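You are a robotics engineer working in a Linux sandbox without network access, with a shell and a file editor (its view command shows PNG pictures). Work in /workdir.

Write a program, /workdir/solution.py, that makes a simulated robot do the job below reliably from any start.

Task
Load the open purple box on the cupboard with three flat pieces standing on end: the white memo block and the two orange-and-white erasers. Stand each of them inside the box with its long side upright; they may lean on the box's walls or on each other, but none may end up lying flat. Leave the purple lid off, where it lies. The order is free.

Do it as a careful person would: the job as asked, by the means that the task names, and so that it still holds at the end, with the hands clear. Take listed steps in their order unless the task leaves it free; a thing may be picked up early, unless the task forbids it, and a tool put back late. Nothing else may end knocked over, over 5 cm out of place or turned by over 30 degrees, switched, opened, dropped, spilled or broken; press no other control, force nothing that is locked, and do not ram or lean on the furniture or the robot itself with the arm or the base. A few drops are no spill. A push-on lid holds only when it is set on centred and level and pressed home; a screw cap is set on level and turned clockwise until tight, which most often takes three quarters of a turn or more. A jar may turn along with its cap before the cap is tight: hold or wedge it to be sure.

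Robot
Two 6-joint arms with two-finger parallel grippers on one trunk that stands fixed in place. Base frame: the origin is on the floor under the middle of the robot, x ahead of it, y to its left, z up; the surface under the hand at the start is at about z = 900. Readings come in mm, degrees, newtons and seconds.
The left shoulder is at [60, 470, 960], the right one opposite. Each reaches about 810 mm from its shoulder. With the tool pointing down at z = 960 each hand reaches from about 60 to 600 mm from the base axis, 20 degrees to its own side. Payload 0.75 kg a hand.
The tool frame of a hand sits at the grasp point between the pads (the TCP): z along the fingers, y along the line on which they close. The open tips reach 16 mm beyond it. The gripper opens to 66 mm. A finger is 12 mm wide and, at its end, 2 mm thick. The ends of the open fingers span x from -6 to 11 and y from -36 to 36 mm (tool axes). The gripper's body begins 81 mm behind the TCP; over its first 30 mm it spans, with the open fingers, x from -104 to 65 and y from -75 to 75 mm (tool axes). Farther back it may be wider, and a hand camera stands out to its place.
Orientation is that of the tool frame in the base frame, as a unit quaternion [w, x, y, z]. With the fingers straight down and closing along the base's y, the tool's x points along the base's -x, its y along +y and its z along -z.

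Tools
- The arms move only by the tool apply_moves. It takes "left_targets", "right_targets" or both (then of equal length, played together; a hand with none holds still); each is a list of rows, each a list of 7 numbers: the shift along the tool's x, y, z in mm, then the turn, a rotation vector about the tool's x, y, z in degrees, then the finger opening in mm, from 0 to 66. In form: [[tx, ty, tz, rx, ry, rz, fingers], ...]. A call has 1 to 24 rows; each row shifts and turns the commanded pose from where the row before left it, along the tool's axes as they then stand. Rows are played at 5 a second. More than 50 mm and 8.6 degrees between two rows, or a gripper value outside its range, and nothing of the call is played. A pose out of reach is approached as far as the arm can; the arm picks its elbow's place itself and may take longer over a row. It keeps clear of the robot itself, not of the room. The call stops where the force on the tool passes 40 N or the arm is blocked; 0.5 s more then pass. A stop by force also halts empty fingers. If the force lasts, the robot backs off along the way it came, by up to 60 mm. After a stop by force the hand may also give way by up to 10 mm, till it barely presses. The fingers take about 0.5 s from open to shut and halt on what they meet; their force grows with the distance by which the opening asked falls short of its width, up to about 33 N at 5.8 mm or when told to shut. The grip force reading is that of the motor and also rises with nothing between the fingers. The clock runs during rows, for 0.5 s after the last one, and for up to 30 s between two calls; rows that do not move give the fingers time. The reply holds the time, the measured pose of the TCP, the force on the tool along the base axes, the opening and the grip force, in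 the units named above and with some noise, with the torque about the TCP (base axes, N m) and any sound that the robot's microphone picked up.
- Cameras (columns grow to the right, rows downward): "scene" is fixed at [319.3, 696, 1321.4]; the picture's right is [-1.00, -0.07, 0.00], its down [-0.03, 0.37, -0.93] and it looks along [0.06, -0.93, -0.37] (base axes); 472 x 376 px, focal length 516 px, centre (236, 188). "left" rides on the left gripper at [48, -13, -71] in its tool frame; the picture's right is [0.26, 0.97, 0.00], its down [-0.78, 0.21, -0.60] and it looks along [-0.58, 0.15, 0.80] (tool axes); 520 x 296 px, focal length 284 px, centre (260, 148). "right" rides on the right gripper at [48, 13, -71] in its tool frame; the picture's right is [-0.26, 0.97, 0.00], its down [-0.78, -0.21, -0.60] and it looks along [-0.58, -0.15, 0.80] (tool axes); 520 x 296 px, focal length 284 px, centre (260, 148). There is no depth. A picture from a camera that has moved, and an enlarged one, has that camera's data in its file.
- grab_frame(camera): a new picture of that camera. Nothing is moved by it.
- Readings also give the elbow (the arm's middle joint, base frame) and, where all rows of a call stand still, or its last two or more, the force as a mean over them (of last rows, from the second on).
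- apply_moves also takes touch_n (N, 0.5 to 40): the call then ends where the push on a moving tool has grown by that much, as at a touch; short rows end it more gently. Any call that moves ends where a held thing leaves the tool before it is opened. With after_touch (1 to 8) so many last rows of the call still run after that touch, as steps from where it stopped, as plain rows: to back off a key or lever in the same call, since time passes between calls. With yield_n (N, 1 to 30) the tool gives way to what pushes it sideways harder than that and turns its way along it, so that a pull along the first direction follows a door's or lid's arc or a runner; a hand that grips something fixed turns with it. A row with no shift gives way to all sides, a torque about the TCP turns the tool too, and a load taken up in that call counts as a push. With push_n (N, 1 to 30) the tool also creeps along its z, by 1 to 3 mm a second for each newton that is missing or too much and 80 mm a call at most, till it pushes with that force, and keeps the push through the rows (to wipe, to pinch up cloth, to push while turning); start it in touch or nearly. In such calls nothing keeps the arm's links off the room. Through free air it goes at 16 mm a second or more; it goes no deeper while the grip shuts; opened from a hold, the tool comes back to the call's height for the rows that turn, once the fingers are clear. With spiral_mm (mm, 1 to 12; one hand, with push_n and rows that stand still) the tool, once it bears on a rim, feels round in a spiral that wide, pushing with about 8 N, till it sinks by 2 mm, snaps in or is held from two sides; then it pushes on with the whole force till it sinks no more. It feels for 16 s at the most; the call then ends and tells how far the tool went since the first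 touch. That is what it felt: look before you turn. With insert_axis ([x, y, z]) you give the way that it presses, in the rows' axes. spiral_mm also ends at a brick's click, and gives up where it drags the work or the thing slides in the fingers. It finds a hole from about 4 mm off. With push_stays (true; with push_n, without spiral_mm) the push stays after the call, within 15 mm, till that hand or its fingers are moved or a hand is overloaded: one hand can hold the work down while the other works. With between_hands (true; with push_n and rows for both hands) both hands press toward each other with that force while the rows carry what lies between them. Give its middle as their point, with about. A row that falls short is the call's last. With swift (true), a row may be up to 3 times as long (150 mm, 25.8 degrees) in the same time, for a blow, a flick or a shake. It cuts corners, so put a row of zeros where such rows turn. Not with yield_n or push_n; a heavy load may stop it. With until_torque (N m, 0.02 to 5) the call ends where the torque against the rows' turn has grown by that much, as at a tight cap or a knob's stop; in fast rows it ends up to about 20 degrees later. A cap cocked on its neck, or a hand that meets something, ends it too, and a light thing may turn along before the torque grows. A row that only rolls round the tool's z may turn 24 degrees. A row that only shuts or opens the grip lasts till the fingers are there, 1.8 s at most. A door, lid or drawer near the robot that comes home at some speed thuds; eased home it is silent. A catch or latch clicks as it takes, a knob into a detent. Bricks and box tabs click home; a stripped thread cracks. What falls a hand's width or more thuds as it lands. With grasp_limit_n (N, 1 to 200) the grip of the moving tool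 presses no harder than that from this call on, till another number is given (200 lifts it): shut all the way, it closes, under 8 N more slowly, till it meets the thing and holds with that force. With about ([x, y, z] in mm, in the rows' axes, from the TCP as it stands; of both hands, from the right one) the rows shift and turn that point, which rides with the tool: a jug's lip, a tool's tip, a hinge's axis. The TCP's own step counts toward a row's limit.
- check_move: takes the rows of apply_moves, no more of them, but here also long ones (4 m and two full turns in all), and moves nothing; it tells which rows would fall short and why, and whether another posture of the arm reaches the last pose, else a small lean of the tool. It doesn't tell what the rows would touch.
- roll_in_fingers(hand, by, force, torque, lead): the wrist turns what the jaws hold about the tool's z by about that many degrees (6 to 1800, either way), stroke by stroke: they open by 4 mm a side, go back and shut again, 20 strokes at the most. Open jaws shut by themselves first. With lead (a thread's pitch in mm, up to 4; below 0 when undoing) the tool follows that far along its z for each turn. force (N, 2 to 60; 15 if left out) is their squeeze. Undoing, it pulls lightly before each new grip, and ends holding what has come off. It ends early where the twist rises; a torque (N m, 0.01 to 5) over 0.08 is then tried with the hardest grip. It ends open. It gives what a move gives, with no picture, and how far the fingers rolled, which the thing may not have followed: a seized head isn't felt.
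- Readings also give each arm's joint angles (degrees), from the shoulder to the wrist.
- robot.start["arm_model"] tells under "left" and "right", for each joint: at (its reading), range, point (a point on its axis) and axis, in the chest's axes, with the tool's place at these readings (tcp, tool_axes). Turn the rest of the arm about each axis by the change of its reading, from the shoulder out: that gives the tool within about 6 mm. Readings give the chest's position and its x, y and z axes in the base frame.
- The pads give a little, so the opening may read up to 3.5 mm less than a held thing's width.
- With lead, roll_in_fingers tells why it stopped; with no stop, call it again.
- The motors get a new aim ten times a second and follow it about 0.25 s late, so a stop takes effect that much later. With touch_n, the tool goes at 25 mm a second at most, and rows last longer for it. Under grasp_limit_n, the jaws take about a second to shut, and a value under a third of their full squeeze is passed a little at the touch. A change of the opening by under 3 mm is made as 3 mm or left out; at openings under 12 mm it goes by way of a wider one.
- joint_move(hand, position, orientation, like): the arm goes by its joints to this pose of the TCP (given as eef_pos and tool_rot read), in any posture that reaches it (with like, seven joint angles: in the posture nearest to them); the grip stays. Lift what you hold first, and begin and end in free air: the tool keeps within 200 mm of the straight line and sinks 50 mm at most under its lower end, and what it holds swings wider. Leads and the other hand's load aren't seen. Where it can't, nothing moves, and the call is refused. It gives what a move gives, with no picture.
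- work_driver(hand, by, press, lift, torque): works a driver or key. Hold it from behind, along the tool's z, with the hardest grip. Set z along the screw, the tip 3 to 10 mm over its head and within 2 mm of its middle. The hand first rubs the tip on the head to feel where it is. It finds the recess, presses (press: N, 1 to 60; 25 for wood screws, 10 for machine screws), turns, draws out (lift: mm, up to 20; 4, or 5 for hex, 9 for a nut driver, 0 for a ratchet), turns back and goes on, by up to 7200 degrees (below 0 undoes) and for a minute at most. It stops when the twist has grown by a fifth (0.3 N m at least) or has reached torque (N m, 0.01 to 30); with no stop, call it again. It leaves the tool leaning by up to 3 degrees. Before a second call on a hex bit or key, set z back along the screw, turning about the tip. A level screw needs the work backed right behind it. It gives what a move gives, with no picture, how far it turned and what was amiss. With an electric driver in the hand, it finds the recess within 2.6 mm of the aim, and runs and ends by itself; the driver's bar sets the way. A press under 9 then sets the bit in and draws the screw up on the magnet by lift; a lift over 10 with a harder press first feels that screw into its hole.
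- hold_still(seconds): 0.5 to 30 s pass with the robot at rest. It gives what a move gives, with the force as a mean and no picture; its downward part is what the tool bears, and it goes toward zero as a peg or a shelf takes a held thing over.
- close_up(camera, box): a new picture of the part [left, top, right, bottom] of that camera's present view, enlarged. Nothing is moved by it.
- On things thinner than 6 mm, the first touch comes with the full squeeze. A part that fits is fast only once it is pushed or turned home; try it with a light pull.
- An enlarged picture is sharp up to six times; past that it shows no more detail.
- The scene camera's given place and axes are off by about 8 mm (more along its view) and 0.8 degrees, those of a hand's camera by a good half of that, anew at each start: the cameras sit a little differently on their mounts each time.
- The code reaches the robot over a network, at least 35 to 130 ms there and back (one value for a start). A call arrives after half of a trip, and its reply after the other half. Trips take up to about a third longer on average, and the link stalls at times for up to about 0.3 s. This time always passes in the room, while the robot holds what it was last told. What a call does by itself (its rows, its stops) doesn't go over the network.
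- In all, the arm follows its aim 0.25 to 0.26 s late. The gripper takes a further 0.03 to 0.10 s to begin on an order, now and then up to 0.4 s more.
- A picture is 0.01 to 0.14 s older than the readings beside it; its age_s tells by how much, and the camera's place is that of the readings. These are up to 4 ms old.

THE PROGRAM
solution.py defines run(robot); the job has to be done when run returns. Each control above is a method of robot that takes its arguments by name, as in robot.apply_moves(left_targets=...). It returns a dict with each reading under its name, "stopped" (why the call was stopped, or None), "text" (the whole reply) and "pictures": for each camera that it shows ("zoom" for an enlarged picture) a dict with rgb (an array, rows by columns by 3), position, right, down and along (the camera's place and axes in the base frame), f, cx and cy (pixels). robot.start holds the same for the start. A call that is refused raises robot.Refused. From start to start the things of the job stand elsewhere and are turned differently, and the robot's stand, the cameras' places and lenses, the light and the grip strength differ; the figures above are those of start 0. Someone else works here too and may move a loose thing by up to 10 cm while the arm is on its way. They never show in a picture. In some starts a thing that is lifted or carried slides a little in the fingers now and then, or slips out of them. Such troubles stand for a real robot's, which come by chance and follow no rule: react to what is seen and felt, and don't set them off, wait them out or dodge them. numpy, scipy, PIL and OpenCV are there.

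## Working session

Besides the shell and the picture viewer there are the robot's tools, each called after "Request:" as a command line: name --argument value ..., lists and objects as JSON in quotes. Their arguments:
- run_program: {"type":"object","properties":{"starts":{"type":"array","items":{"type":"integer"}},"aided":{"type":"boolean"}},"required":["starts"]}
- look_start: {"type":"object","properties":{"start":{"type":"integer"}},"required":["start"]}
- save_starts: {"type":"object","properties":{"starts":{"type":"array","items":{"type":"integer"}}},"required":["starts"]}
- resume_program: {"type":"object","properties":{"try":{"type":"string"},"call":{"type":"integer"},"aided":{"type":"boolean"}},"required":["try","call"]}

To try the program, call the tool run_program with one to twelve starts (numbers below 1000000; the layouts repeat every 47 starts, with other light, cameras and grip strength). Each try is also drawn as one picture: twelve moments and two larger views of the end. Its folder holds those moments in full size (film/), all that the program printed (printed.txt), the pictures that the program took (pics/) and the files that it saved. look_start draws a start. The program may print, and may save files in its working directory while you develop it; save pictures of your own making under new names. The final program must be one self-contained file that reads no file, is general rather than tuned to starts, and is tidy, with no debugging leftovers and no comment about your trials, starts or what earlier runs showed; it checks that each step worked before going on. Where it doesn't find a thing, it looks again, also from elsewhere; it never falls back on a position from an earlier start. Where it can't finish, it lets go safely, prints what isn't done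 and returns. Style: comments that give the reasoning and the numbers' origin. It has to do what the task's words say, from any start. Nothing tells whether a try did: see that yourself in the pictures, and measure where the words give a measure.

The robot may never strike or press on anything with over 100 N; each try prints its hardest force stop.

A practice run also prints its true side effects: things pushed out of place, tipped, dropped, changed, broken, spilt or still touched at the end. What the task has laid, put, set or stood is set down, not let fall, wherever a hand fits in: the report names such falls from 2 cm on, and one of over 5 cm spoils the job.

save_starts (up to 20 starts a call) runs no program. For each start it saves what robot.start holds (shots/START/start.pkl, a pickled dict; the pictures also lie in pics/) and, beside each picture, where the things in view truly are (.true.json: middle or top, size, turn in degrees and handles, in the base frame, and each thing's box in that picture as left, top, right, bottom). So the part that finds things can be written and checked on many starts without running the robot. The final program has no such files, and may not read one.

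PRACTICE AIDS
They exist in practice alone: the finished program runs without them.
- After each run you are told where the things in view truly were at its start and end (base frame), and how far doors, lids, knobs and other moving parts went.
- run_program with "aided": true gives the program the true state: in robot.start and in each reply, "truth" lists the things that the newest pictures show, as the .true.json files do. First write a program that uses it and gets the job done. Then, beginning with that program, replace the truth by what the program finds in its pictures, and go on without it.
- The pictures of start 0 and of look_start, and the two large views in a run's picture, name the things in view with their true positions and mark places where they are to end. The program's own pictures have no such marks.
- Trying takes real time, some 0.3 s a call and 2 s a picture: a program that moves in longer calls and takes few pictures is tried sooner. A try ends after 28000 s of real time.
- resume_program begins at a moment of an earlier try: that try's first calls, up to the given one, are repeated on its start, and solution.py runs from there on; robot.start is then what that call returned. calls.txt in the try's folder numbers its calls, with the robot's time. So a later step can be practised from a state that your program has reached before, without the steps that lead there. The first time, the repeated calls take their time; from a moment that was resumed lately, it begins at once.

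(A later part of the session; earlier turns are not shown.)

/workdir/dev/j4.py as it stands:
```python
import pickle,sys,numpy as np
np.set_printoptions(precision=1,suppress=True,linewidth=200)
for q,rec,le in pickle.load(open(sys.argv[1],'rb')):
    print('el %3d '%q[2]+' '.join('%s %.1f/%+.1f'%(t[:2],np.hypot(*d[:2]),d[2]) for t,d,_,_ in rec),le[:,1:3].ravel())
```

```bash
cd /workdir; for s in 0 7; do python3 dev/j4.py runs/019_start$s/probe.pkl; echo; done
```

```text
el  24 en 0.8/-1.5 do 0.4/+0.5 pr 0.9/-5.0 ag 1.1/-0.9 pr 0.5/-0.2 ag 0.3/+0.6 pr 0.3/-1.1 ag 0.6/-0.7 re 0.6/+1.1 gr 0.7/+2.0 up 0.4/+1.0 [-0.   0.3  0.4  0.1]
el  28 en 1.2/-1.2 do 0.8/-4.3 pr 1.1/+2.1 ag 0.4/+2.3 pr 2.7/+3.5 ag 0.5/+0.6 pr 1.8/-1.8 ag 2.8/+1.8 re 2.5/+17.2 gr 3.3/+10.5 up 1.1/+7.3 [ 0.4  0.5  0.1 -0. ]
el  32 en 1.7/+2.8 do 0.2/+3.0 pr 0.9/+1.5 ag 2.1/-3.7 pr 0.7/-2.2 ag 0.1/+0.9 pr 0.8/+1.0 ag 1.3/+3.9 re 1.0/+6.0 gr 0.6/+6.5 up 1.3/-2.3 [-0.1  0.1  0.2  0.3]
el  36 en 2.1/-2.2 do 2.1/+0.8 pr 1.7/-1.4 ag 0.9/-0.3 pr 0.1/-0.5 ag 0.7/-0.4 pr 1.4/-0.4 ag 1.3/+1.3 re 1.2/+1.9 gr 1.5/-1.9 up 0.1/-0.3 [-0.   0.1  0.3  0.1]
el  42 en 1.2/-1.7 do 0.1/+1.7 pr 1.8/-1.2 ag 1.0/+0.4 pr 0.9/+1.9 ag 0.7/+4.8 pr 2.7/-1.2 ag 1.7/-3.7 re 1.9/-4.1 gr 1.9/-3.9 up 0.7/-4.1 [0.1 0.1 0.1 0.4]
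el  50 en 0.2/+3.3 do 1.8/-1.7 pr 0.5/+0.6 ag 0.7/+0.9 pr 1.3/+1.7 ag 0.9/-1.5 pr 1.7/+3.4 ag 0.7/-2.8 re 1.0/-4.6 gr 1.1/-4.3 up 1.2/-2.0 [0.1 0.2 0.1 0.3]
el  65 en 0.6/+1.8 do 0.7/-1.2 pr 0.4/+0.1 ag 0.7/+0.3 pr 2.6/+2.5 ag 0.2/+0.8 pr 0.9/-2.1 ag 1.2/-0.2 re 1.0/-0.4 gr 0.5/-1.4 up 0.8/-1.8 [ 0.2 -0.1  0.2 -0.2]
el  85 en 0.2/+1.3 do 2.3/-2.9 pr 0.7/+1.2 ag 2.2/+0.8 pr 3.1/+4.2 ag 1.8/-1.7 pr 0.7/+1.8 ag 1.9/-1.6 re 2.8/-2.0 gr 2.7/-1.9 up 0.5/+1.8 [ 0.3 -0.2 -0.   0.3]
el  26 en 1.8/+3.7 do 1.5/+4.3 pr 0.8/-7.0 ag 0.7/+2.4 pr 1.0/-0.0 ag 1.2/-0.1 pr 0.1/+0.8 ag 0.5/-0.3 re 0.9/+2.7 gr 0.8/+3.4 up 1.3/+0.2 [-0.   0.2  0.2  0.2]
el  34 en 1.7/-0.2 do 0.4/+0.8 pr 1.1/-0.9 ag 2.2/+0.9 pr 0.5/+0.2 ag 1.7/+0.9 pr 1.2/+1.0 ag 1.1/-0.1 re 1.1/-0.4 gr 1.1/-0.6 up 0.6/+0.5 [ 0.   0.1  0.2 -0.1]
el  45 en 1.0/-1.4 do 1.2/+1.3 pr 1.0/+0.4 ag 1.8/-0.6 pr 0.2/+0.4 ag 2.2/+1.3 pr 0.2/+0.7 ag 1.0/+0.9 re 0.7/+2.0 gr 1.5/+1.2 up 1.1/+0.8 [ 0.  -0.1  0.3  0. ]
el 100 en 1.4/+0.2 do 1.8/-1.4 pr 0.8/+1.2 ag 1.0/+0.3 pr 1.5/-0.1 ag 0.9/+0.8 pr 0.3/+1.1 ag 1.2/-1.2 re 1.2/-1.2 gr 1.2/-0.4 up 0.6/-0.2 [ 0.3  0.3  0.1 -0.1]

el  24 en 0.8/-1.3 do 0.8/+0.2 pr 1.1/-5.7 ag 1.6/-0.6 pr 1.3/+0.0 ag 1.5/-0.2 pr 0.9/-0.6 ag 0.8/+0.3 re 0.5/+0.6 gr 0.6/+1.1 up 0.7/+2.7 [-0.   0.2  0.3 -0.1]
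el  28 en 0.8/-1.0 do 0.5/-1.0 pr 1.7/+0.7 ag 0.5/+2.4 pr 1.5/+0.1 ag 1.2/+0.9 pr 0.5/-1.0 ag 1.4/+0.8 re 1.5/+3.5 gr 1.5/+3.7 up 1.8/+0.4 [ 0.1 -0.   0.5 -0.2]
el  32 en 1.1/-0.3 do 0.8/-1.5 pr 0.4/-2.2 ag 0.8/-2.1 pr 0.1/+5.0 ag 0.9/+2.0 pr 0.8/+0.4 ag 0.9/+3.2 re 1.0/+3.8 gr 0.8/+4.1 up 0.9/-0.0 [ 0.1 -0.   0.4 -0.2]
el  36 en 0.6/-0.9 do 0.1/-0.4 pr 1.0/+0.3 ag 0.7/+1.9 pr 1.5/-1.8 ag 0.5/-0.2 pr 1.7/+1.9 ag 0.7/-1.1 re 0.8/-2.5 gr 1.2/+0.9 up 0.5/-0.4 [ 0.3 -0.3  0.5 -0.6]
el  42 en 1.0/-0.9 do 1.6/+2.2 pr 0.4/-1.4 ag 0.5/-1.8 pr 0.7/+0.6 ag 0.9/+0.7 pr 0.1/+1.1 ag 0.7/-0.6 re 0.7/+0.4 gr 0.8/+0.1 up 1.7/+0.3 [ 0.1 -0.2  0.5 -0.2]
el  50 en 1.5/+0.4 do 1.2/-4.9 pr 1.0/+1.8 ag 0.5/+1.8 pr 0.9/+0.1 ag 0.1/+0.1 pr 1.0/-0.7 ag 1.1/+2.0 re 1.6/+2.2 gr 1.1/+2.1 up 1.4/-1.3 [ 0.1 -0.   0.3 -0.1]
el  65 en 1.7/-0.4 do 0.9/-0.5 pr 1.6/-2.2 ag 1.0/-0.4 pr 0.2/+0.6 ag 0.9/+1.6 pr 0.3/-0.2 ag 0.9/+0.9 re 1.1/+0.8 gr 1.3/+0.9 up 0.5/-0.4 [-0.  -0.1  0.3 -0.1]
el  85 en 1.2/-1.9 do 0.8/-1.5 pr 1.2/-2.9 ag 1.4/+1.3 pr 0.7/+3.1 ag 0.9/+1.3 pr 1.0/-2.0 ag 1.0/+1.1 re 1.3/+1.4 gr 1.5/+2.0 up 1.0/+2.5 [-0.   0.   0.2  0.2]
el  26 en 1.6/+0.4 do 0.6/-8.0 pr 1.4/+0.3 ag 0.4/+7.1 pr 0.4/-1.1 ag 0.7/+0.3 pr 0.9/+0.5 ag 1.2/+0.8 re 0.3/+10.0 gr 1.3/+5.7 up 0.9/-0.2 [ 0.  -0.1  0.5 -0.2]
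el  34 en 0.4/-1.8 do 0.8/-0.5 pr 0.8/+1.9 ag 0.2/+1.2 pr 1.3/-1.7 ag 1.3/+0.7 pr 0.9/+0.2 ag 0.6/-0.3 re 1.0/+0.7 gr 0.6/+0.6 up 1.8/-0.6 [ 0.  -0.3  0.6 -0.1]
el  45 en 0.5/+0.0 do 1.1/-4.0 pr 0.5/+2.1 ag 1.1/+1.3 pr 0.4/+1.4 ag 1.0/+0.8 pr 0.3/-1.2 ag 0.6/+0.8 re 0.9/+0.3 gr 0.8/-0.3 up 1.1/-0.7 [-0.1 -0.   0.4  0.2]
el 100 en 2.1/+1.5 do 0.2/-0.8 pr 1.0/+2.0 ag 0.6/-2.5 pr 0.6/+0.3 ag 1.0/+0.9 pr 0.7/+0.2 ag 1.4/-0.5 re 1.4/-0.6 gr 1.4/-0.5 up 1.0/-1.2 [0.1 0.1 0.1 0.1]
```

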